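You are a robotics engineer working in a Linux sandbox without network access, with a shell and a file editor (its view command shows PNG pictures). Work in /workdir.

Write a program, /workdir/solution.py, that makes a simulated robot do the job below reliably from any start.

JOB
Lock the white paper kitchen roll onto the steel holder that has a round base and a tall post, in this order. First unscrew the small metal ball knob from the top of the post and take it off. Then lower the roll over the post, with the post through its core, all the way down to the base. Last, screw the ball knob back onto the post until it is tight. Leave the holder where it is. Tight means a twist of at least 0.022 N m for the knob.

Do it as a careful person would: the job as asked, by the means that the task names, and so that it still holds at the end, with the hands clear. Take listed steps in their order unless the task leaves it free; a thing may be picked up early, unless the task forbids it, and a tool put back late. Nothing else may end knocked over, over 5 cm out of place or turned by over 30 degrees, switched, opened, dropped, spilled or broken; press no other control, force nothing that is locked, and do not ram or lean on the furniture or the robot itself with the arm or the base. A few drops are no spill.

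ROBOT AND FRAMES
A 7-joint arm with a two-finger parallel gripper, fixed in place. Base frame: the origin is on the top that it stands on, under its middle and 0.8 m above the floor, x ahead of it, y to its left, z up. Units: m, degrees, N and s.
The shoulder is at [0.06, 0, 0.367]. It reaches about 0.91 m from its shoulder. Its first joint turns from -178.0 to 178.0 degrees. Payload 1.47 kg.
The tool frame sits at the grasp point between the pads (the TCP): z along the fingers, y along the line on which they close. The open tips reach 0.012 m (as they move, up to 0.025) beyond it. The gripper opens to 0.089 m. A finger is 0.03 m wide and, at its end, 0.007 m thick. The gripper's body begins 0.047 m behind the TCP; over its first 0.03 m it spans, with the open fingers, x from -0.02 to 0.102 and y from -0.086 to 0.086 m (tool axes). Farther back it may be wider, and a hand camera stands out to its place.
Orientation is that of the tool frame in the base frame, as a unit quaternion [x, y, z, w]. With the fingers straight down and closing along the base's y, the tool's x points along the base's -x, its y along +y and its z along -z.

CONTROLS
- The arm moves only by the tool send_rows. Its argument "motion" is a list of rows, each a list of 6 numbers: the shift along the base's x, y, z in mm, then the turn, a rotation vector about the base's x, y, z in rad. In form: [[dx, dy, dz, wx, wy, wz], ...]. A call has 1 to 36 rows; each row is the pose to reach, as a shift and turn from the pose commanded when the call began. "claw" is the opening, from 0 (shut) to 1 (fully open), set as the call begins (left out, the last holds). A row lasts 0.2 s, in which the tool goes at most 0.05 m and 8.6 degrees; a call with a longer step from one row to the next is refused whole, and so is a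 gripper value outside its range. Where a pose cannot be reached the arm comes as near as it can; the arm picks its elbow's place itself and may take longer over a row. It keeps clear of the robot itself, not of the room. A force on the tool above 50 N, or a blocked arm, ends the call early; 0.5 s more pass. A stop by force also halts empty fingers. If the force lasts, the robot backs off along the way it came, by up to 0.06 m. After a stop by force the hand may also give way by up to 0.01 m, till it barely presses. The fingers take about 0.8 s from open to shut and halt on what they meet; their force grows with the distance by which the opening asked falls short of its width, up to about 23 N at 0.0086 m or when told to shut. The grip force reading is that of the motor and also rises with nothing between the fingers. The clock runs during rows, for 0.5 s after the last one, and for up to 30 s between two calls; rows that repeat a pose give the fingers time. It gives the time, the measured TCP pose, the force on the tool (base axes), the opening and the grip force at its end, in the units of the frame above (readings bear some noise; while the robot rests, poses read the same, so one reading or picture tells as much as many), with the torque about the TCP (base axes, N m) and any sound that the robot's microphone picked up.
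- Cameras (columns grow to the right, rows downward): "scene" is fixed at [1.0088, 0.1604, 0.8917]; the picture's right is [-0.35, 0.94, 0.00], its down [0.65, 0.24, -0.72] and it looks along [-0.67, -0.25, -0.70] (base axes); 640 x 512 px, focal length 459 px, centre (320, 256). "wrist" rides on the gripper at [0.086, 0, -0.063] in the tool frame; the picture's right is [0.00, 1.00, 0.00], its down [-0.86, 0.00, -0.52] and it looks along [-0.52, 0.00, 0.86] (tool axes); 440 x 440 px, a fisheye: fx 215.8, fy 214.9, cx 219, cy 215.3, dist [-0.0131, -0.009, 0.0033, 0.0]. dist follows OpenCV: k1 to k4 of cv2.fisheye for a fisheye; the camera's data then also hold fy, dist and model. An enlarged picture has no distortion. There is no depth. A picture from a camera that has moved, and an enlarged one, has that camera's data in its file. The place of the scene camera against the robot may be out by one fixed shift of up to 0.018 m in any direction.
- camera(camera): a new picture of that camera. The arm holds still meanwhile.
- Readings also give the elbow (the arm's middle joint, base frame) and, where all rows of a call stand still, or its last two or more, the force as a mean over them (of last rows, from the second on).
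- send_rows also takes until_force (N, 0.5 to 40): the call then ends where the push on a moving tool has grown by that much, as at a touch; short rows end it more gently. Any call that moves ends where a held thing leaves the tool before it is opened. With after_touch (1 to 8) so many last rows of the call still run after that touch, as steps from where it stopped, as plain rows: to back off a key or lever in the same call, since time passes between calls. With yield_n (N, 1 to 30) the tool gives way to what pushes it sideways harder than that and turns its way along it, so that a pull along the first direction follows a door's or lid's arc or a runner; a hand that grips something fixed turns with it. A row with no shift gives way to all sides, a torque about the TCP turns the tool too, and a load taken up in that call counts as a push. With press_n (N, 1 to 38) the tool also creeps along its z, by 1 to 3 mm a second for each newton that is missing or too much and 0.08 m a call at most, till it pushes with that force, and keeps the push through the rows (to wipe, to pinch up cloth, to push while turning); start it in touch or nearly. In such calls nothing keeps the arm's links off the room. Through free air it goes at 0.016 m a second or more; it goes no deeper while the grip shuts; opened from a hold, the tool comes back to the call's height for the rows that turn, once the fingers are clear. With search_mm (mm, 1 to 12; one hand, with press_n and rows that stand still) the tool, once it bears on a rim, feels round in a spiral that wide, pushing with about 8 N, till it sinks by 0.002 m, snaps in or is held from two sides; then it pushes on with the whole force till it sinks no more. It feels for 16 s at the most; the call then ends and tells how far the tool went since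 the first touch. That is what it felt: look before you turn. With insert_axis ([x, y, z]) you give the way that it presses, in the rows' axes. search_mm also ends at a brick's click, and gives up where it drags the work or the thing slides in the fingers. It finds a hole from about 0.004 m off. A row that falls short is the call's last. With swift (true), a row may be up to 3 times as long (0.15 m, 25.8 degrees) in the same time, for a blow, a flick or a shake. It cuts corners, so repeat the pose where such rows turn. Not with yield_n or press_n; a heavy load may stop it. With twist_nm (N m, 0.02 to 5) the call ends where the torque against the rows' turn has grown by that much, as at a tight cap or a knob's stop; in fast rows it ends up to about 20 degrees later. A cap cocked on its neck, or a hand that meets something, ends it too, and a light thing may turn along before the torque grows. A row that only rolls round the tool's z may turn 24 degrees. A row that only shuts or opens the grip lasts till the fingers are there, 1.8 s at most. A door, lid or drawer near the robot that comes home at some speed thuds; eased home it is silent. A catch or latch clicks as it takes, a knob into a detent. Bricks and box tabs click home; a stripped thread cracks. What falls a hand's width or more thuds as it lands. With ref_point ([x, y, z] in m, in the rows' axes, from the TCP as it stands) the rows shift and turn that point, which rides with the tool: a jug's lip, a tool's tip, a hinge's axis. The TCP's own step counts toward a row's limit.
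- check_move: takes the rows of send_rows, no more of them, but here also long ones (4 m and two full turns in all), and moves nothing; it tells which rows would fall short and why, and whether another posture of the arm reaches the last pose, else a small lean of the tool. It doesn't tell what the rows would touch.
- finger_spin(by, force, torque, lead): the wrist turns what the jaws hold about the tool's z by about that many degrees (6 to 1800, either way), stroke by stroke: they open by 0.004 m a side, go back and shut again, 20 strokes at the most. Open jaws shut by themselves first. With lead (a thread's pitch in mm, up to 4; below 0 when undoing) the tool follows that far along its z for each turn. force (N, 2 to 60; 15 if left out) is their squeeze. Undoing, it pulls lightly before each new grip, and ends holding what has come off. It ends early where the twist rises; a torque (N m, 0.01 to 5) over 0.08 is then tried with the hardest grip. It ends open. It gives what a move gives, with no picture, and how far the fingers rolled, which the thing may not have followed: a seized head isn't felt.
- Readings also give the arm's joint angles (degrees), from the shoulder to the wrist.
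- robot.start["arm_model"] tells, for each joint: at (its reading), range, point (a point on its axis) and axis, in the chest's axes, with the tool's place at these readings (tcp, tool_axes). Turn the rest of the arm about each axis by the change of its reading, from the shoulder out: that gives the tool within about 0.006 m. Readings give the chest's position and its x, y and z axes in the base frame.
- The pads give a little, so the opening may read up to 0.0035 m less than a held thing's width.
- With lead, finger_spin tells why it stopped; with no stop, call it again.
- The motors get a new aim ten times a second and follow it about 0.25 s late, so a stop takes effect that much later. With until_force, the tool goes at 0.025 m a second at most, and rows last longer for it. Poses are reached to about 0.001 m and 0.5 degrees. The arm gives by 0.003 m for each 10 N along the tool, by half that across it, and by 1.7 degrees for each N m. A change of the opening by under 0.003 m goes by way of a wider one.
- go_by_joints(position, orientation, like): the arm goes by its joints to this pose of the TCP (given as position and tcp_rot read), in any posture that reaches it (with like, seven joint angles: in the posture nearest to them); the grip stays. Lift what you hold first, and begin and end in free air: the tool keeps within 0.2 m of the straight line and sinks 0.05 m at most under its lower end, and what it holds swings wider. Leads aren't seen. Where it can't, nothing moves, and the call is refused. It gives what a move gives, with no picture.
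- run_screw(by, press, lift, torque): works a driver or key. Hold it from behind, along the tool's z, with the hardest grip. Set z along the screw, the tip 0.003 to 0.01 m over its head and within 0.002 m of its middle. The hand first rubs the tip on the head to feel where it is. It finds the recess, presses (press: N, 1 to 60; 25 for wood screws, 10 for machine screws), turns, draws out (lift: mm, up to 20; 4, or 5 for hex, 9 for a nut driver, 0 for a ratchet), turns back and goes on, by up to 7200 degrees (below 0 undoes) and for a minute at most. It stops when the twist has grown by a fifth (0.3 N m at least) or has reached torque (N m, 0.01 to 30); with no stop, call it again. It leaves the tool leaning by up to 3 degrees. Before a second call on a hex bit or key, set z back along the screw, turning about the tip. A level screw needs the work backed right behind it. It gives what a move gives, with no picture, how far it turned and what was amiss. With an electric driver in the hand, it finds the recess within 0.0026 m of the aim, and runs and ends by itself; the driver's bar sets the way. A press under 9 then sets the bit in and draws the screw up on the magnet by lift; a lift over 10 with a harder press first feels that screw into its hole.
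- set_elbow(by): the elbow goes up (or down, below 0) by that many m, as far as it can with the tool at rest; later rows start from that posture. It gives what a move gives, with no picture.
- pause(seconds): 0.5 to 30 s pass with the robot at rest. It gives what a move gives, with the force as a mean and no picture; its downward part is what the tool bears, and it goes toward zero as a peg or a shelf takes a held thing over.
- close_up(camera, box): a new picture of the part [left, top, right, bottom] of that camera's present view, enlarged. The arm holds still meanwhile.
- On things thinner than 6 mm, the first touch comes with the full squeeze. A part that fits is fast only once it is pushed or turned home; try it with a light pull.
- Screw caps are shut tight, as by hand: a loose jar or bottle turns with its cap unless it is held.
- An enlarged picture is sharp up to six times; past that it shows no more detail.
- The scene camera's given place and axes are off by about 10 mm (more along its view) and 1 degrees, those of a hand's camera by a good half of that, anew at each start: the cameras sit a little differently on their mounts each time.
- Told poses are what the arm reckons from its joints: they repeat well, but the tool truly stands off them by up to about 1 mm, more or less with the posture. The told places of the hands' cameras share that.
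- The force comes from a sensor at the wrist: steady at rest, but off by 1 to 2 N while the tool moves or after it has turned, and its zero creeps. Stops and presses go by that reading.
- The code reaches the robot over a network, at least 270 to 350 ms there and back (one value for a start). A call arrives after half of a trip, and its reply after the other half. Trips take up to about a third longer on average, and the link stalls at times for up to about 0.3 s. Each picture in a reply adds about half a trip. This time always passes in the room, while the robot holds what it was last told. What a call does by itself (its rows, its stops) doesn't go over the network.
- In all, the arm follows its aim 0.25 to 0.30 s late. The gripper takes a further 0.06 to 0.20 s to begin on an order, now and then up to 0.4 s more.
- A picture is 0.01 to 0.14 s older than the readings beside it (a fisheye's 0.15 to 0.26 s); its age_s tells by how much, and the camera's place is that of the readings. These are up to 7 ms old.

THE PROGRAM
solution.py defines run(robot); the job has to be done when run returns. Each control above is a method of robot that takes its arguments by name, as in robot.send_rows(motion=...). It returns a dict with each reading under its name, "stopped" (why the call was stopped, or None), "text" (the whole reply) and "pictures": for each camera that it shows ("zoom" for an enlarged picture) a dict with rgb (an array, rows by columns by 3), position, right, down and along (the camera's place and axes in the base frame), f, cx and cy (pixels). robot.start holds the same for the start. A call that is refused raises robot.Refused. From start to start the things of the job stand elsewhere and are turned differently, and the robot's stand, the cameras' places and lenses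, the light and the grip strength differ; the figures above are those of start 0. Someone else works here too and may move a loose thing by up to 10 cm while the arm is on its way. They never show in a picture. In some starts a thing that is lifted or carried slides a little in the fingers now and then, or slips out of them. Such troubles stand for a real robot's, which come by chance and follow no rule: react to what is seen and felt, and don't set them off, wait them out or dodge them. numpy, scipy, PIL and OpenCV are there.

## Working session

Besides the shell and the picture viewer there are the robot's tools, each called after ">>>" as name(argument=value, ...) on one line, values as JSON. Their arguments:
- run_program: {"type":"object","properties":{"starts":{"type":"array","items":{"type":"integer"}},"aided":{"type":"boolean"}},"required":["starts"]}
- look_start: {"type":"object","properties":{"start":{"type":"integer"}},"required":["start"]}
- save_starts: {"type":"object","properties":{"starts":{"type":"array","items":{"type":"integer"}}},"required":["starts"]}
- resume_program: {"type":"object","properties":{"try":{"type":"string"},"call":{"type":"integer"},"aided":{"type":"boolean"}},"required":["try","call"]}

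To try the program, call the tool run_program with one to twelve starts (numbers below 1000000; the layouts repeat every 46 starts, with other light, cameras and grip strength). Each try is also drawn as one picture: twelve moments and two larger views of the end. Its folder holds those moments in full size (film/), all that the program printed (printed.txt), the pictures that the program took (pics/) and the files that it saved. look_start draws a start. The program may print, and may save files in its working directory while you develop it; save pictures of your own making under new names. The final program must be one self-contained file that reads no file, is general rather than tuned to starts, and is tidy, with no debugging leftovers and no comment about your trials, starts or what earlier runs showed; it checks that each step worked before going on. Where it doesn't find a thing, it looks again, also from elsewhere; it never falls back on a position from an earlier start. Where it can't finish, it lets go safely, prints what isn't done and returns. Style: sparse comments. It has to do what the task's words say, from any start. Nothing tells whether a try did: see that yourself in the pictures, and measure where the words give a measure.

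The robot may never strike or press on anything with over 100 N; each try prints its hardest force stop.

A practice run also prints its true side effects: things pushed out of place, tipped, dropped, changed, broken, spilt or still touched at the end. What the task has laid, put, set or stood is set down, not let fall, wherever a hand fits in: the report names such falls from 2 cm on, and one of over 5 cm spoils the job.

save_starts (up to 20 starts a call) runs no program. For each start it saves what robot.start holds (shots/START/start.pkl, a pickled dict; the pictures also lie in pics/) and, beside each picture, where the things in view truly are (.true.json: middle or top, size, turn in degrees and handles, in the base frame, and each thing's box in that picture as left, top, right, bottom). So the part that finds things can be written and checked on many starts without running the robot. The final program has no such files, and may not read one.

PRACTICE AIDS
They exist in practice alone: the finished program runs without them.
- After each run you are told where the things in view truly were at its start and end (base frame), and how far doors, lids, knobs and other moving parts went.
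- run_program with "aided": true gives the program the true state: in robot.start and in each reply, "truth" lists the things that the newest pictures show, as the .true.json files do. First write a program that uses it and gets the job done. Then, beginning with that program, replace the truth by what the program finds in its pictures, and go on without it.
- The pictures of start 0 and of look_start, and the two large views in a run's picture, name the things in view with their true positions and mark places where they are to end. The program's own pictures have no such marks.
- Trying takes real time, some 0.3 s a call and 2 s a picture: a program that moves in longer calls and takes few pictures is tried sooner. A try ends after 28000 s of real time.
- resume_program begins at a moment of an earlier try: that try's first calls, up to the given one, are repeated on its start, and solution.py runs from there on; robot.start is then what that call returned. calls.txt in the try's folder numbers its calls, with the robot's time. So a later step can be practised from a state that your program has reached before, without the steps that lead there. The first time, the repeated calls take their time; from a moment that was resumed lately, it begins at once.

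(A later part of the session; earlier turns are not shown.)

```bash
cd /workdir && ls && ls parts ex && wc -l parts/*.py && cat ex/lie.py ex/base.py
```

```text
__pycache__
a.png
build.py
dev.py
ex
exp.py
keep.pkl
knobs.pkl
mont.py
mounts.pkl
off.py
parts
pics
pr.sh
runs
shots
solution.py
start0
t1.py
t10.py
t10m.py
t11.py
t12.py
t13.py
t14.py
t15.py
t16.py
t17.py
t18.py
t2.py
t3.py
t4.py
t5.py
t6.py
t7.py
t8.py
t9.py
tab.py
tip.pkl
ex:
base.py
drop.py
lie.py
seat.py
tip.py

parts:
dev.py
job.py
motion.py
things.py
vision.py
   21 parts/dev.py
  545 parts/job.py
  231 parts/motion.py
   20 parts/things.py
  300 parts/vision.py
 1117 total
def fake_arm(robot):
    arm = Arm.__new__(Arm); arm.robot = robot; arm.hub = np.array([0.06,0,0.367]); arm.holding=None; arm.read(robot.start); return arm
def T(*names): return [(k,t["centre"],t["tilt"],t["yaw"]) for k,t in TRUTH.items() if k in names]
def run(robot):
    import pickle
    note_start(robot)
    arm = fake_arm(robot); eyes = Eyes(arm); eyes.mount=np.array([-0.0059,0.0036,0.0071,-0.0111,-0.0012,-0.001]); data=[]
    def pitched(p,tw,pi): return arm.hand(p,tw)*Rot.from_euler("y",pi,degrees=True)
    def roll(tag):
        eyes.look(); t=TRUTH["roll"]; data.append((tag,eyes.view.pic,arm.R.as_quat(),t)); print(tag,t["centre"],t["tilt"],t["yaw"],arm.p,arm.opening,arm.force); return np.array(t["centre"]),t
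    try:
        arm.arc(at(arm.p,0.4),arm.hand(arm.p,0),jaws=JAWS); c,t=roll("from holder")
        arm.travel(c,90); c,t=roll("above")
        if t["tilt"]<80 or c[2]<0: return
        yaw=(t["yaw"]-90+90)%180-90; a=np.array([np.cos(np.radians(yaw)),np.sin(np.radians(yaw)),0])
        tw=wrap(arm.polar(c)[0]-yaw); g=c-0.0*a; R=arm.hand(c,tw)
        arm.travel(c,tw); roll("aligned")
        arm.arc(at(g,0.3),R); arm.line(at(g,0.15),R); roll("low")
        print("touch",arm.feel(at(g,0.06),R,step=0.002,force=5),arm.p,arm.force)
        arm.line(arm.p-0.002*UP,hold=3); print(arm.p,arm.force)
        arm.jaws(0); roll("shut")
        arm.line(arm.p+0.03*UP,step=0.005,hold=3); roll("lifted")
        if TRUTH["roll"]["centre"][2]<0.06: return
        arm.line(at(arm.p,0.2),step=0.01); roll("high")
        s=np.array([0.62,0.0,0.22])
        for pi in (0,40,80):
            arm.arc(s,pitched(s,-90,pi),step=0.015,spin=3); roll(f"pitch {pi}"); print(arm.joints)
        print("touch",arm.feel(at(s,0.09),step=0.002,force=2.5)); roll("down"); print(arm.joints)
        arm.jaws(JAWS); roll("open")
        arm.line(arm.p-arm.R.apply([0,0,0.05]),step=0.005); roll("back")
        arm.line(at(arm.p,0.4)); roll("up")
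    finally:
        pickle.dump(data,open("lie.pkl","wb"))
def fake_arm(robot):
    arm = Arm.__new__(Arm); arm.robot = robot; arm.hub = np.array([0.06,0,0.367]); arm.holding=None; arm.read(robot.start); return arm
def T(*names): return [(k,t["centre"],t["tilt"],t["yaw"]) for k,t in TRUTH.items() if k in names]
```

```bash
cd /workdir && cat parts/vision.py parts/things.py parts/dev.py build.py exp.py
```

```text
from copy import copy
from itertools import combinations

import cv2
import numpy as np
from scipy.optimize import least_squares
from scipy.spatial.transform import Rotation as Rot

UP = np.array([0.0, 0.0, 1.0])


def unit(v):
    return v / (np.linalg.norm(v, axis=-1, keepdims=True) + 1e-12)


def at(p, z):
    return np.array([p[0], p[1], z])


def apart(a, b):
    return np.linalg.norm((a - b)[..., :2], axis=-1)


def wrap(angle):
    return (angle + 180.0) % 360.0 - 180.0


class Shape:
    """A round body: rows of (radius, height, part) from its foot up; part 0 is not looked for."""

    def __init__(self, profile, marks=(), grain=48):
        rows = np.array(profile, float)
        self.r, self.z, self.part = rows[:, 0], rows[:, 1], rows[:, 2].astype(int)
        self.marks, self.grain = marks, grain
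        self.middle = 0.5 * (self.z[0] + self.z[-1])
        faces = unit(np.c_[np.diff(self.z), -np.diff(self.r)])
        self.faces = np.vstack([[0, -1], faces, [0, 1]])

    def outline(self, foot, axis, eye, fine=1):
        """Points, tangents and parts of the outline that an eye sees."""
        sight = eye - foot
        high = sight @ axis
        e1 = unit(sight - high * axis + 1e-9 * np.cross(axis, [1.0, 0.3, 0.0]))
        frame = np.array([e1, np.cross(axis, e1), axis])
        far = sight @ e1
        a = (np.arange(self.grain * fine) + 0.5) * 2 * np.pi / (self.grain * fine)
        c, s = np.cos(a), np.sin(a)
        out = []

        def ring(r, z, part, keep):
            out.append(np.c_[r * c, r * s, z + 0 * c, -s, c, 0 * c, part + 0 * c][keep])

        for i, (r, z, part) in enumerate(zip(self.r, self.z, self.part)):
            lo, hi = self.faces[i], self.faces[i + 1]
            if part and lo[0] * hi[1] - lo[1] * hi[0] > 0:
                front = [n[0] * (far * c - r) + n[1] * (high - z) > 0 for n in (lo, hi)]
                ring(r, z, part, front[0] != front[1])
            if part and i + 1 < len(self.r) and hi[0] > 0.1:
                cos = (r - hi[1] / hi[0] * (high - z)) / max(far, 1e-6)
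                dr, dz = self.r[i + 1] - r, self.z[i + 1] - z
                n = int(np.clip(np.hypot(dr, dz) / r * self.grain / 8, 1, 14) * fine)
                t = (np.arange(n) + 0.5) / n
                for sin in (np.sqrt(1 - cos ** 2) * np.array([1, -1]) if abs(cos) < 1 else ()):
                    along = np.tile([dr * cos, dr * sin, dz, part], (n, 1))
                    out.append(np.c_[(r + t * dr) * cos, (r + t * dr) * sin, z + t * dz, along])
        for r, z, part in self.marks:
            ring(r, z, part, slice(None))
        out = np.vstack(out)
        out = out[~self.hides(out[:, :3], np.array([far, 0, high]))]
        return foot + out[:, :3] @ frame, unit(out[:, 3:6]) @ frame, out[:, 6].astype(int)

    def hides(self, points, eye):
        ray = eye - points
        rise = np.where(np.abs(ray[:, 2:]) < 1e-6, 1e-6, ray[:, 2:])
        ends = (self.z - points[:, 2:]) / rise
        lo, hi = np.minimum(ends[:, :-1], ends[:, 1:]), np.maximum(ends[:, :-1], ends[:, 1:])
        near = -np.sum(points[:, :2] * ray[:, :2], 1) / (np.sum(ray[:, :2] ** 2, 1) + 1e-12)
        t = np.hstack([ends, np.clip(near[:, None], lo, hi)])
        q = points[:, None] + t[..., None] * ray[:, None]
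        solid = np.hstack([self.r + 0 * ends, np.interp(q[:, len(self.r):, 2], self.z, self.r)])
        return np.any((t > 1e-3) & (t < 1) & (np.hypot(q[..., 0], q[..., 1]) < solid - 2e-4), 1)


class View:
    """A picture with its camera. tool is the hand's orientation, for a camera that rides on it."""

    def __init__(self, picture, tool=Rot.identity(), mount=np.zeros(6)):
        self.pic, self.tool = picture, tool
        self.rgb = np.asarray(picture["rgb"])
        self.fisheye = picture.get("model") == "fisheye"
        self.aim(mount)
        h, w = self.rgb.shape[:2]
        self.valid = np.zeros((h, w), np.float32)
        self.valid[3:-3, 3:-3] = 1
        if self.fisheye:
            v, u = np.mgrid[:h, :w]
            self.valid *= (np.hypot(u - w / 2, v - h / 2) < 0.505 * w) & (v < 0.8 * h)
        tone = np.sqrt(self.rgb.astype(np.float32) + 10)
        tone = cv2.GaussianBlur(tone, (0, 0), 0.7 if self.fisheye else 0.9)
        self.gx = cv2.Sobel(tone, cv2.CV_32F, 1, 0, scale=1 / 8)
        self.gy = cv2.Sobel(tone, cv2.CV_32F, 0, 1, scale=1 / 8)
        slope = np.sqrt((self.gx ** 2 + self.gy ** 2).mean(2))
        self.faint = float(np.clip(4 * np.percentile(slope[self.valid > 0], 25), 0.05, 0.16))

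    def aim(self, mount):
        """mount: the camera's shift and turn, in tool axes, against what it tells."""
        self.eye = self.pic["position"] + self.tool.apply(mount[:3])
        told = np.array([self.pic[k] for k in ("right", "down", "along")], float)
        self.axes = Rot.from_rotvec(self.tool.apply(mount[3:])).apply(told)

    def squeezed(self, middle, factors):
        """This view of a soft thing that is scaled about middle by factors along the tool's axes."""
        flat = self.tool.as_matrix() @ np.diag(factors) @ self.tool.as_matrix().T
        view = copy(self)
        view.eye, view.axes = middle + np.linalg.solve(flat, self.eye - middle), self.axes @ flat
        return view

    def project(self, points):
        q = (points - self.eye) @ self.axes.T
        p = self.pic
        if self.fisheye:
            r = np.hypot(q[..., 0], q[..., 1]) + 1e-9
            t = np.minimum(np.arctan2(r, q[..., 2]), 1.5)
            k, t2 = p["dist"], t * t
            scale = t * (1 + t2 * (k[0] + t2 * (k[1] + t2 * (k[2] + t2 * k[3])))) / r
        else:
            scale = 1 / np.maximum(q[..., 2], 1e-3)
        return np.stack([p["cx"] - 0.5 + p["f"] * q[..., 0] * scale,
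                         p["cy"] - 0.5 + p.get("fy", p["f"]) * q[..., 1] * scale], -1)

    @staticmethod
    def sample(image, uv):
        return cv2.remap(image, np.atleast_2d(uv[..., 0]).astype(np.float32),
                         np.atleast_2d(uv[..., 1]).astype(np.float32), cv2.INTER_LINEAR)

    def sees(self, points):
        return self.sample(self.valid, self.project(np.atleast_2d(points)))[0] > 0.5

    def normals(self, points, tangents):
        d = unit(self.project(points + 1e-4 * tangents) - self.project(points))
        return np.c_[d[:, 1], -d[:, 0]]

    def grain(self, blur):
        """The edges' direction as a doubled angle, of length 1 where it is clear."""
        xx, yy, xy = [cv2.GaussianBlur(m.mean(2), (0, 0), blur)
                      for m in (self.gx ** 2, self.gy ** 2, self.gx * self.gy)]
        weight = self.valid / (xx + yy + self.faint ** 2)
        return np.dstack([(xx - yy) * weight, 2 * xy * weight, self.valid])

    def edges(self, uv, normals, reach):
        """Distance along each normal to the likeliest edge, and that edge's strength (0 to 1)."""
        steps = np.arange(-int(reach) - 2, int(reach) + 3)
        line = uv[:, None] + steps[:, None] * normals[:, None]
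        gx, gy = self.sample(self.gx, line), self.sample(self.gy, line)
        nx, ny = normals[:, :1, None], normals[:, 1:, None]
        across = np.sqrt(((gx * nx + gy * ny) ** 2).mean(2))
        along = np.sqrt(((gx * ny - gy * nx) ** 2).mean(2))
        left, mid, right = across[:, :-2], across[:, 1:-1], across[:, 2:]
        clean = np.maximum(mid - 2 * along[:, 1:-1], 0)
        strength = clean / (clean + self.faint) * (mid >= left) * (mid > right)
        strength = strength * self.sample(self.valid, line)[:, 1:-1]
        k = np.argmax(strength * np.exp(-0.5 * (steps[1:-1] / reach) ** 2), 1)
        i = np.arange(len(k))
        bend = np.minimum(left[i, k] - 2 * mid[i, k] + right[i, k], -1e-6)
        return steps[1:-1][k] + np.clip(0.5 * (left - right)[i, k] / bend, -0.5, 0.5), strength[i, k]


def rate(view, field, shape, foot, axis, offsets):
    """How well the outline lies along the picture's edges at each offset: 0 by chance, 1 at best."""
    points, tangents, part = shape.outline(foot, axis, view.eye)
    n = view.normals(points, tangents)
    got = view.sample(field, view.project(points + offsets[:, None]))
    agree = got[..., 0] * (n[:, 0] ** 2 - n[:, 1] ** 2) + got[..., 1] * 2 * n[:, 0] * n[:, 1]
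    parts = [agree[:, part == k].sum(1) / (0.5 * got[:, part == k, 2].sum(1) + 0.5 * np.sum(part == k) + 2)
             for k in np.unique(part)]
    return 0.6 * np.mean(parts, 0) + 0.4 * np.min(parts, 0) if parts else np.zeros(len(offsets))


def search(view, shape, centre, span, step, axis=UP, blur=1.0, keep=4, gap=0.04, where=None):
    """The places around centre, at its height, whose outline fits best: (score, foot), best first."""
    field = view.grain(blur)
    cells = int(np.ceil(span / (10 * step) - 0.5))
    within = np.mgrid[-4.5:5, -4.5:5, 0:1].reshape(3, -1).T * step
    scores, feet = [], []
    for cell in np.mgrid[-cells:cells + 1, -cells:cells + 1, 0:1].reshape(3, -1).T * 10 * step:
        foot = centre + cell
        if np.linalg.norm(cell) > span + 7 * step or (where and not where(foot)):
            continue
        if view.sees(foot + np.outer([shape.z[0], shape.z[-1]], axis)).any():
            scores.append(rate(view, field, shape, foot, axis, within))
            feet.append(foot + within)
    found = []
    if scores:
        scores, feet = np.concatenate(scores), np.vstack(feet)
        while len(found) < keep and scores.max() > 0:
            best = int(np.argmax(scores))
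            found.append((float(scores[best]), feet[best]))
            scores[np.linalg.norm(feet - feet[best], axis=1) < gap] = -1
    return found


def snap(view, shape, foot, axis, span, depth):
    """The best place within span across the line of sight and depth along it: (score, foot)."""
    sight = foot + shape.middle * axis - view.eye
    far = np.linalg.norm(sight)
    side = unit(np.cross(view.axes[1], sight))
    frame = np.array([side, np.cross(unit(sight), side), unit(sight)])
    pixel = far / view.pic["f"]
    for step in (max(span / 9, pixel), pixel):
        deep = min(step * far / shape.r.max(), depth / 2) + 1e-9
        n, m = int(np.ceil(span / step)), int(round(depth / deep))
        offsets = np.mgrid[-n:n + 1, -n:n + 1, -m:m + 1].reshape(3, -1).T * [step, step, deep] @ frame
        scores = rate(view, view.grain(0.6 * step / pixel + 0.3), shape, foot, axis, offsets)
        foot, span, depth = foot + offsets[np.argmax(scores)], 1.5 * step, min(depth, 1.5 * deep)
    return float(scores.max()), foot


def fit(views, shape, foot, axis=UP, shift=(0.01, 0.01, 0.01), tilt=0.0, reach=4.0, use=None):
    """Pull a shape's outline onto the edges nearby. Gives its foot, its axis and the share matched."""
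    middle = shape.middle
    pivot = foot + middle * axis
    across = unit(np.cross(axis, np.eye(3)[np.argmin(np.abs(axis))]))
    hinges = np.array([across, np.cross(axis, across)])
    spread = np.r_[shift, np.radians([tilt, tilt])]
    x = np.zeros(5)
    for width in list(np.geomspace(reach, 1.6, 6)) + [1.6]:
        centre = pivot + x[:3] * spread[:3]
        now = Rot.from_rotvec(x[3:] * spread[3:] @ hinges).apply(axis)
        rows, gaps, weights, hits = [], [], [], []
        for view in views:
            points, tangents, _ = shape.outline(centre - middle * now, now, view.eye, fine=3)
            keep = view.sees(points) & (use(view, points) if use else True)
            if keep.sum() < 8:
                continue
            points, n = points[keep], view.normals(points[keep], tangents[keep])
            uv = view.project(points)
            gap, strength = view.edges(uv, n, width)
            moves = list(np.eye(3)) + [np.cross(h, points - centre) for h in hinges]
            slopes = [np.sum((view.project(points + 1e-5 * m) - uv) * n, 1) / 1e-5 for m in moves]
            rows.append(np.array(slopes).T * spread)
            gaps.append(gap)
            weights.append(strength)
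            hits.append((np.abs(gap) < 1.3) & (strength > 0.3))
        if not rows:
            return foot, axis, 0.0
        rows, gaps, weights = np.vstack(rows), np.concatenate(gaps), np.concatenate(weights)
        dx = np.zeros(5)
        for soft in (0.6 * width, 0.4 * width, 0.3 * width, 0.3 * width):
            w = weights / (1 + ((gaps - rows @ dx) / soft) ** 2) ** 2 * 0.3
            dx = np.linalg.solve(rows.T @ (w[:, None] * rows) + np.eye(5), rows.T @ (w * gaps) - x)
        x += dx
    now = Rot.from_rotvec(x[3:] * spread[3:] @ hinges).apply(axis)
    return pivot + x[:3] * spread[:3] - middle * now, now, float(np.concatenate(hits).mean())


def slide(view, shape, foot, z):
    """Move a foot along the line of sight through the shape's middle to height z."""
    sight = foot + shape.middle * UP - view.eye
    return foot + sight * (z - foot[2]) / sight[2]


def solve_mount(sightings, guess):
    """The hand camera's mount and the post's place from (view, seen point, true height, doubt in range)."""
    def misses(x):
        out = [x[:3] / 0.006, x[3:6] / 0.012]
        for view, seen, z, doubt in sightings:
            ray = Rot.from_rotvec(view.tool.apply(x[3:6])).apply(seen - view.eye)
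            miss = view.eye + view.tool.apply(x[:3]) + ray - at(x[6:], z)
            deep = miss @ unit(ray)
            out += [(miss - deep * unit(ray)) / (0.002 * np.linalg.norm(ray)), [deep / doubt]]
        return np.concatenate(out)

    best = least_squares(misses, np.r_[np.zeros(6), guess[:2]], loss="soft_l1", x_scale=0.001)
    return best.x[:6], at(best.x[6:], 0), float(np.abs(best.fun[6:]).max())


def bare_table(views, cell=0.004):
    """The bare points of the table, and how far it is bare round each of them."""
    grid = np.mgrid[-0.4:0.95:cell, -0.8:0.8:cell, 0:1][..., 0].transpose(1, 2, 0)

    def near(image):
        return cv2.GaussianBlur(image.astype(np.float32), (0, 0), 0.016 / cell)

    maps = []
    for view in views:
        uv = view.project(grid)
        seen = view.sample(view.valid, uv) * (uv[..., 1] < 0.57 * len(view.rgb))
        seen *= unit(view.eye - grid)[..., 2] > 0.55
        grey = cv2.GaussianBlur(view.sample(np.log(view.rgb.astype(np.float32) + 15).mean(2), uv), (0, 0), 0.8)
        maps.append((view.eye, near(seen) > 0.9, grey - near(grey)))

    # Only what lies in the table's plane looks the same from two places.
    agree, votes = np.zeros(grid.shape[:2]), np.zeros(grid.shape[:2])
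    for (eye1, seen1, a), (eye2, seen2, b) in combinations(maps, 2):
        if apart(eye1, eye2) > 0.08:
            votes += seen1 & seen2
            agree += seen1 & seen2 & (near(a * b) > 0.8 * np.sqrt(near(a * a) * near(b * b)) + 0.004)
    bare = (agree >= 1) & (agree >= 0.4 * votes)
    room = cv2.distanceTransform(bare.astype(np.uint8), cv2.DIST_L2, 5) * cell
    return grid[bare], room[bare]


BASE_TOP, SEAT, STUD_TOP, ROLL_HEIGHT, ROLL_RADIUS, PITCH_MM = 0.012, 0.263, 0.275, 0.225, 0.0488, 1.25
BALL = [(0.0118, 0.0), (0.0160, 0.0102), (0.0160, 0.0197), (0.0102, 0.025)]
KNOB = Shape([(r, z, 1) for r, z in BALL], marks=[(0.0045, -1e-4, 2)])
BASE = Shape([(0.072, 0.0, 0), (0.069, BASE_TOP, 0)], marks=[(0.069, BASE_TOP + 1e-4, 1)])
STUD = Shape([(0.006, 0.245, 1), (0.006, 0.262, 1), (0.004, 0.264, 1), (0.004, STUD_TOP, 1)],
             marks=[(0.004, STUD_TOP + 1e-4, 2)])
HOLDER = Shape([(0.072, 0.0, 1), (0.071, 0.011, 1), (0.006, 0.014, 2), (0.006, 0.262, 0)]
               + [(r, z + SEAT, 3) for r, z in BALL], grain=32)
ROLL = Shape([(ROLL_RADIUS, 0.0, 1), (ROLL_RADIUS, ROLL_HEIGHT, 2)],
             marks=[(0.0197, ROLL_HEIGHT + 1e-4, 3)], grain=32)
HELD_ROLL = Shape([(ROLL_RADIUS, 0.0, 1), (ROLL_RADIUS, 0.01, 2), (ROLL_RADIUS, ROLL_HEIGHT, 0)],
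                  marks=[(ROLL_RADIUS, ROLL_HEIGHT + 1e-4, 3), (0.0197, ROLL_HEIGHT + 1e-4, 4)])

JAWS = 0.089
TRAVEL = 0.40
HOVER = 0.33
KNOB_GRIP = 0.0265
WALL_GRIP = np.array([0.0, 0.032, 0.003])


import traceback
np.set_printoptions(precision=4, suppress=True, linewidth=200)
LOG = []; TRUTH = {}
def note_start(robot):
    LOG.append(open("log.txt", "w", buffering=1)); note_truth(robot.start)
def note(*a):
    if LOG: print(*[round(float(x), 4) if isinstance(x, (float, np.floating)) else x for x in a], file=LOG[0])
def note_truth(reply):
    for t in reply.get("truth") or []: TRUTH[t["name"].split()[-1]] = t
def note_reply(r):
    note_truth(r)
    note("  .", r["t"], r["position"], "J", [round(j) for j in r["joint angles"]], "F", r.get("mean force", r["contact_force"]), "T", r["ft_torque"][2], "op", r["opening"], (r["stopped"] or "")[:60], r.get("fingers rolled", ""), [str(r[k])[:90] for k in r if "sound" in k or "reach" in k] or "",
         [(k, t["centre"], t["tilt"], t["yaw"]) for k, t in TRUTH.items() if k in ("roll", "knob", "stand") and r["stopped"]] or "")
def truth_gap(name, p):
    return (np.array(p) - TRUTH[name]["centre"])[:2] if name in TRUTH else None
def truth_tool(name, arm, dz):
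    return (arm.R.inv().apply(np.array(TRUTH[name]["centre"]) + [0, 0, dz] - arm.p), TRUTH[name]["tilt"]) if name in TRUTH else None
def note_trace():
    note(traceback.format_exc())
import sys
dev='final' not in sys.argv
src=''.join(open(f'parts/{n}.py').read() for n in ['vision','things']+(['dev'] if dev else [])+['motion','job'])
if not dev: src=''.join(l for l in src.splitlines(True) if not l.rstrip().endswith('#dev'))
open('solution.py','w').write(src); compile(src,'solution.py','exec'); print(len(src.splitlines()),'lines')
"""append an experiment to the dev build"""
import sys,subprocess
subprocess.run(['python3','build.py'])
src=open('solution.py').read()+'\n\n'+open(sys.argv[1]).read()
open('solution.py','w').write(src); compile(src,'solution.py','exec')
```

```bash
cd /workdir && cat parts/motion.py
```

```text
class Trouble(Exception):
    pass


class Lost(Trouble):
    pass


def lean_to(direction, start=-UP):
    """The smallest turn that takes start to direction."""
    hinge = np.cross(start, direction)
    return Rot.from_rotvec(unit(hinge) * np.arctan2(np.linalg.norm(hinge), start @ direction))


class Arm:
    """Moves in absolute poses. A twist of 0 has the hand's camera on the side away from the robot."""

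    def __init__(self, robot):
        self.robot = robot
        self.hub = np.array(robot.start["chest position"]) + robot.start["arm_model"]["point"][1]
        self.holding = None
        self.read(robot.start)

    def read(self, reply):
        self.joints = reply["joint angles"]
        self.p = np.array(reply["position"], float)
        self.R = Rot.from_quat(reply["tcp_rot"])
        self.opening = reply["opening"]
        self.force = np.array(reply.get("mean force", reply["contact_force"]), float)
        self.torque = np.array(reply["ft_torque"], float)
        stopped = reply["stopped"] or ""
        note_reply(reply)  #dev
        if self.holding and (self.opening < 0.012 or "left the tool" in stopped):
            thing, self.holding = self.holding, None
            raise Lost(f"the {thing} slipped out of the fingers")
        return stopped

    def polar(self, p):
        return np.degrees(np.arctan2(p[1] - self.hub[1], p[0] - self.hub[0])), apart(p, self.hub)

    def place(self, bearing, radius, z):
        a = np.radians(bearing)
        return at(self.hub + radius * np.array([np.cos(a), np.sin(a), 0]), z)

    def outward(self, p):
        return unit((p - self.hub) * [1, 1, 0])

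    def leaning(self, p, lean):
        """The turn that swings the fingers outward by lean degrees."""
        return Rot.from_rotvec(np.cross(self.outward(p), UP) * np.radians(lean))

    def hand(self, p, twist):
        return Rot.from_euler("z", self.polar(p)[0] + 180 - twist, degrees=True) * Rot.from_quat([0, 1, 0, 0])

    def split(self, p, R):
        """An orientation as twist and lean."""
        lean = lean_to(R.apply(UP))
        x = (lean.inv() * R).apply([1, 0, 0])
        return wrap(self.polar(p)[0] - np.degrees(np.arctan2(x[1], x[0]))), lean.as_rotvec()

    @property
    def twist(self):
        return self.joints[6] + wrap(self.split(self.p, self.R)[0] - self.joints[6])

    def reaches(self, p, R):
        along = R.apply(UP)
        wrist = p - 0.247 * along - 0.076 * unit(self.outward(p) - (self.outward(p) @ along) * along)
        return np.linalg.norm(wrist - self.hub) < 0.637

    def above(self, p, z):
        """The place at height z nearest to p that the upright hand reaches."""
        bearing, radius = self.polar(p)
        farthest = 0.076 + np.sqrt(0.635 ** 2 - (z + 0.247 - self.hub[2]) ** 2)
        return self.place(bearing, np.clip(radius, 0.15, farthest), z)

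    def send(self, poses, jaws=None, **options):
        """Run through poses; gives the reason if the move was stopped."""
        if jaws is not None:
            options["claw"] = float(np.clip(jaws / JAWS, 0, 1))
        while poses:
            n = 1
            while n < min(36, len(poses)) and (poses[n][1] * self.R.inv()).magnitude() < 2.9:
                n += 1
            rows = [np.r_[(p - self.p) * 1000, (R * self.R.inv()).as_rotvec()].tolist() for p, R in poses[:n]]
            stopped = self.read(self.robot.send_rows(motion=rows, **options))
            if stopped and not options.keys() & {"until_force", "twist_nm"}:
                raise Trouble(f"the arm was {stopped}")
            if stopped:
                return stopped
            if np.linalg.norm(poses[n - 1][0] - self.p) > 0.015:
                raise Trouble("the arm did not get where it was sent")
            poses = poses[n:]
        return ""

    def line(self, p, R=None, step=0.02, spin=6.0, hold=1, **options):
        turn = np.zeros(3) if R is None else (R * self.R.inv()).as_rotvec()
        n = int(np.ceil(max(np.linalg.norm(p - self.p) / step, np.degrees(np.linalg.norm(turn)) / spin, 1)))
        parts = [(i + 1) / n for i in range(n)] + [1.0] * hold
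        return self.send([(self.p + t * (p - self.p), Rot.from_rotvec(t * turn) * self.R) for t in parts], **options)

    def arc(self, p, R, step=0.03, spin=6.0, **options):
        """Round the robot's front to a pose, easing in and out and never winding the wrist up."""
        a = np.r_[self.polar(self.p), self.p[2], self.twist, self.split(self.p, self.R)[1]]
        twist, lean = self.split(p, R)
        d = np.r_[self.polar(p), p[2], twist, lean] - a
        length = np.hypot(np.radians(d[0]) * max(a[1], a[1] + d[1]), np.hypot(d[1], d[2]))
        angle = abs(d[0] - d[3]) + np.degrees(np.linalg.norm(d[4:]))
        poses = []
        for t in eased(max(length / step, angle / spin, abs(d[0]) / spin)):
            c = a + t * d
            q = self.place(*c[:3])
            poses.append((q, Rot.from_rotvec(c[4:]) * self.hand(q, c[3])))
        return self.send(poses, **options)

    def roll(self, by, pivot=None, spin=18.0, **options):
        """Turn the hand clockwise, seen from above, about the upright through pivot."""
        pivot = self.p if pivot is None else pivot
        n = int(np.ceil(abs(by) / spin)) or 1
        turns = [Rot.from_euler("z", -by * min(i / n, 1), degrees=True) for i in range(1, n + 2)]
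        return self.send([(pivot + turn.apply(self.p - pivot), turn * self.R) for turn in turns], **options)

    def by_joints(self, p, twist):
        """To an upright pose with the elbow up, if there is a way."""
        try:
            stopped = self.read(self.robot.go_by_joints(
                position=p.tolist(), orientation=self.hand(p, twist).as_quat().tolist(),
                like=[float(self.polar(p)[0]), 0, 0, 100, 0, 100, float(twist)]))
        except self.robot.Refused:
            note("by_joints refused", p, twist)  #dev
            return False
        if stopped:
            raise Trouble(f"the arm was {stopped}")
        return True

    def rise(self, z=TRAVEL):
        if self.p[2] < z - 0.005:
            p = self.above(self.p, z)
            self.arc(p, self.hand(p, np.clip(self.twist, -170, 170)))

    def travel(self, p, twist, z=TRAVEL):
        """Over everything on the table to the place above p."""
        self.rise()
        goal = self.above(p, z)
        if self.by_joints(goal, twist):
            return
        bearing = self.polar(self.p)[0]
        if abs(bearing) > 110:
            # Behind the mast: draw the hand in and pass inside it.
            for radius in (0.3, 0.15):
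                any(self.by_joints(self.place(bearing + more, radius, 0.5), 0) for more in (0, 30, -30))
            self.by_joints(self.place(np.clip(bearing, -80, 80), 0.15, 0.5), 0)
            if self.by_joints(goal, twist):
                return
        self.arc(goal, self.hand(goal, twist))

    def settle(self, p, R):
        for _ in range(3):
            if np.linalg.norm(p - self.p) < 0.0004 and (R * self.R.inv()).magnitude() < 0.005:
                break
            self.line(p, R, step=0.006, spin=3.0)

    def feel(self, p, R=None, step=0.005, force=3.0):
        """Toward a pose till something is touched; tells whether it was."""
        return bool(self.line(p, R, step=step, spin=2.0, until_force=force))

    def jaws(self, width):
        self.send([(self.p, self.R)] * 6, jaws=width)

    def grip(self, thing, least, most):
        self.jaws(0)
        self.holding = thing if least < self.opening < most else None
        return bool(self.holding)

    def release(self, width):
        self.holding = None
        self.jaws(width)

    def rest(self):
        self.read(self.robot.pause(seconds=0.5))


def eased(rows):
    """Shares of a way that takes about so many rows, starting and ending gently."""
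    n = int(np.ceil(rows)) + 2
    pace = np.minimum(np.minimum(np.arange(1, n + 1), np.arange(n, 0, -1)), 3)
    return list(np.cumsum(pace) / pace.sum()) + [1.0]


class Eyes:
    def __init__(self, arm):
        self.arm, self.robot = arm, arm.robot
        self.mount = np.zeros(6)
        self.view = None

    def scene(self):
        return View(self.robot.camera(camera="scene")["pictures"]["scene"])

    def look(self):
        reply = self.robot.camera(camera="wrist")
        note_truth(reply)  #dev
        self.view = View(reply["pictures"]["wrist"], self.arm.R, self.mount)
        return self.view

    def close_up(self, point, radius):
        """An enlarged picture of what lies within radius of a point in the last view."""
        size = len(self.view.rgb)
        half = int(np.clip(self.view.pic["f"] * radius / np.linalg.norm(point - self.view.eye), 36, 0.3 * size))
        u, v = np.clip(self.view.project(point), half, size - half).astype(int).tolist()
        reply = self.robot.close_up(camera="wrist", box=[u - half, v - half, u + half, v + half])
        return View(reply["pictures"]["zoom"], self.arm.R, self.mount)

    def pick_out(self, view, shape, centre, span, depth=0.006):
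        """The likeliest place of an upright thing within span of centre: (score, foot)."""
        step = 2 * np.linalg.norm(centre + shape.z[-1] * UP - view.eye) / view.pic["f"]
        step = max(step, span / 150)
        found = search(view, shape, centre, span, step, blur=1.2, gap=0.015)
        best = max((snap(view, shape, foot, UP, 2 * step, depth) for _, foot in found),
                   key=lambda one: one[0], default=(0.0, centre))
        note("pick_out", [round(f[0], 2) for f in found], round(best[0], 2), best[1])  #dev
        return best

    def measure(self, shape, foot, span=0.005, depth=0.006):
        """An upright thing's foot from a close-up: (score, foot, that view)."""
        size = np.hypot(shape.r.max(), 0.5 * (shape.z[-1] - shape.z[0]))
        view = self.close_up(foot + shape.middle * UP, 1.25 * size + span)
        score, foot = snap(view, shape, foot, UP, span, depth)
        foot, _, share = fit([view], shape, foot, shift=[max(depth, 0.003)] * 3, reach=3)
        note("measure", round(score, 2), round(share, 2), foot)  #dev
        return score, foot, view
```

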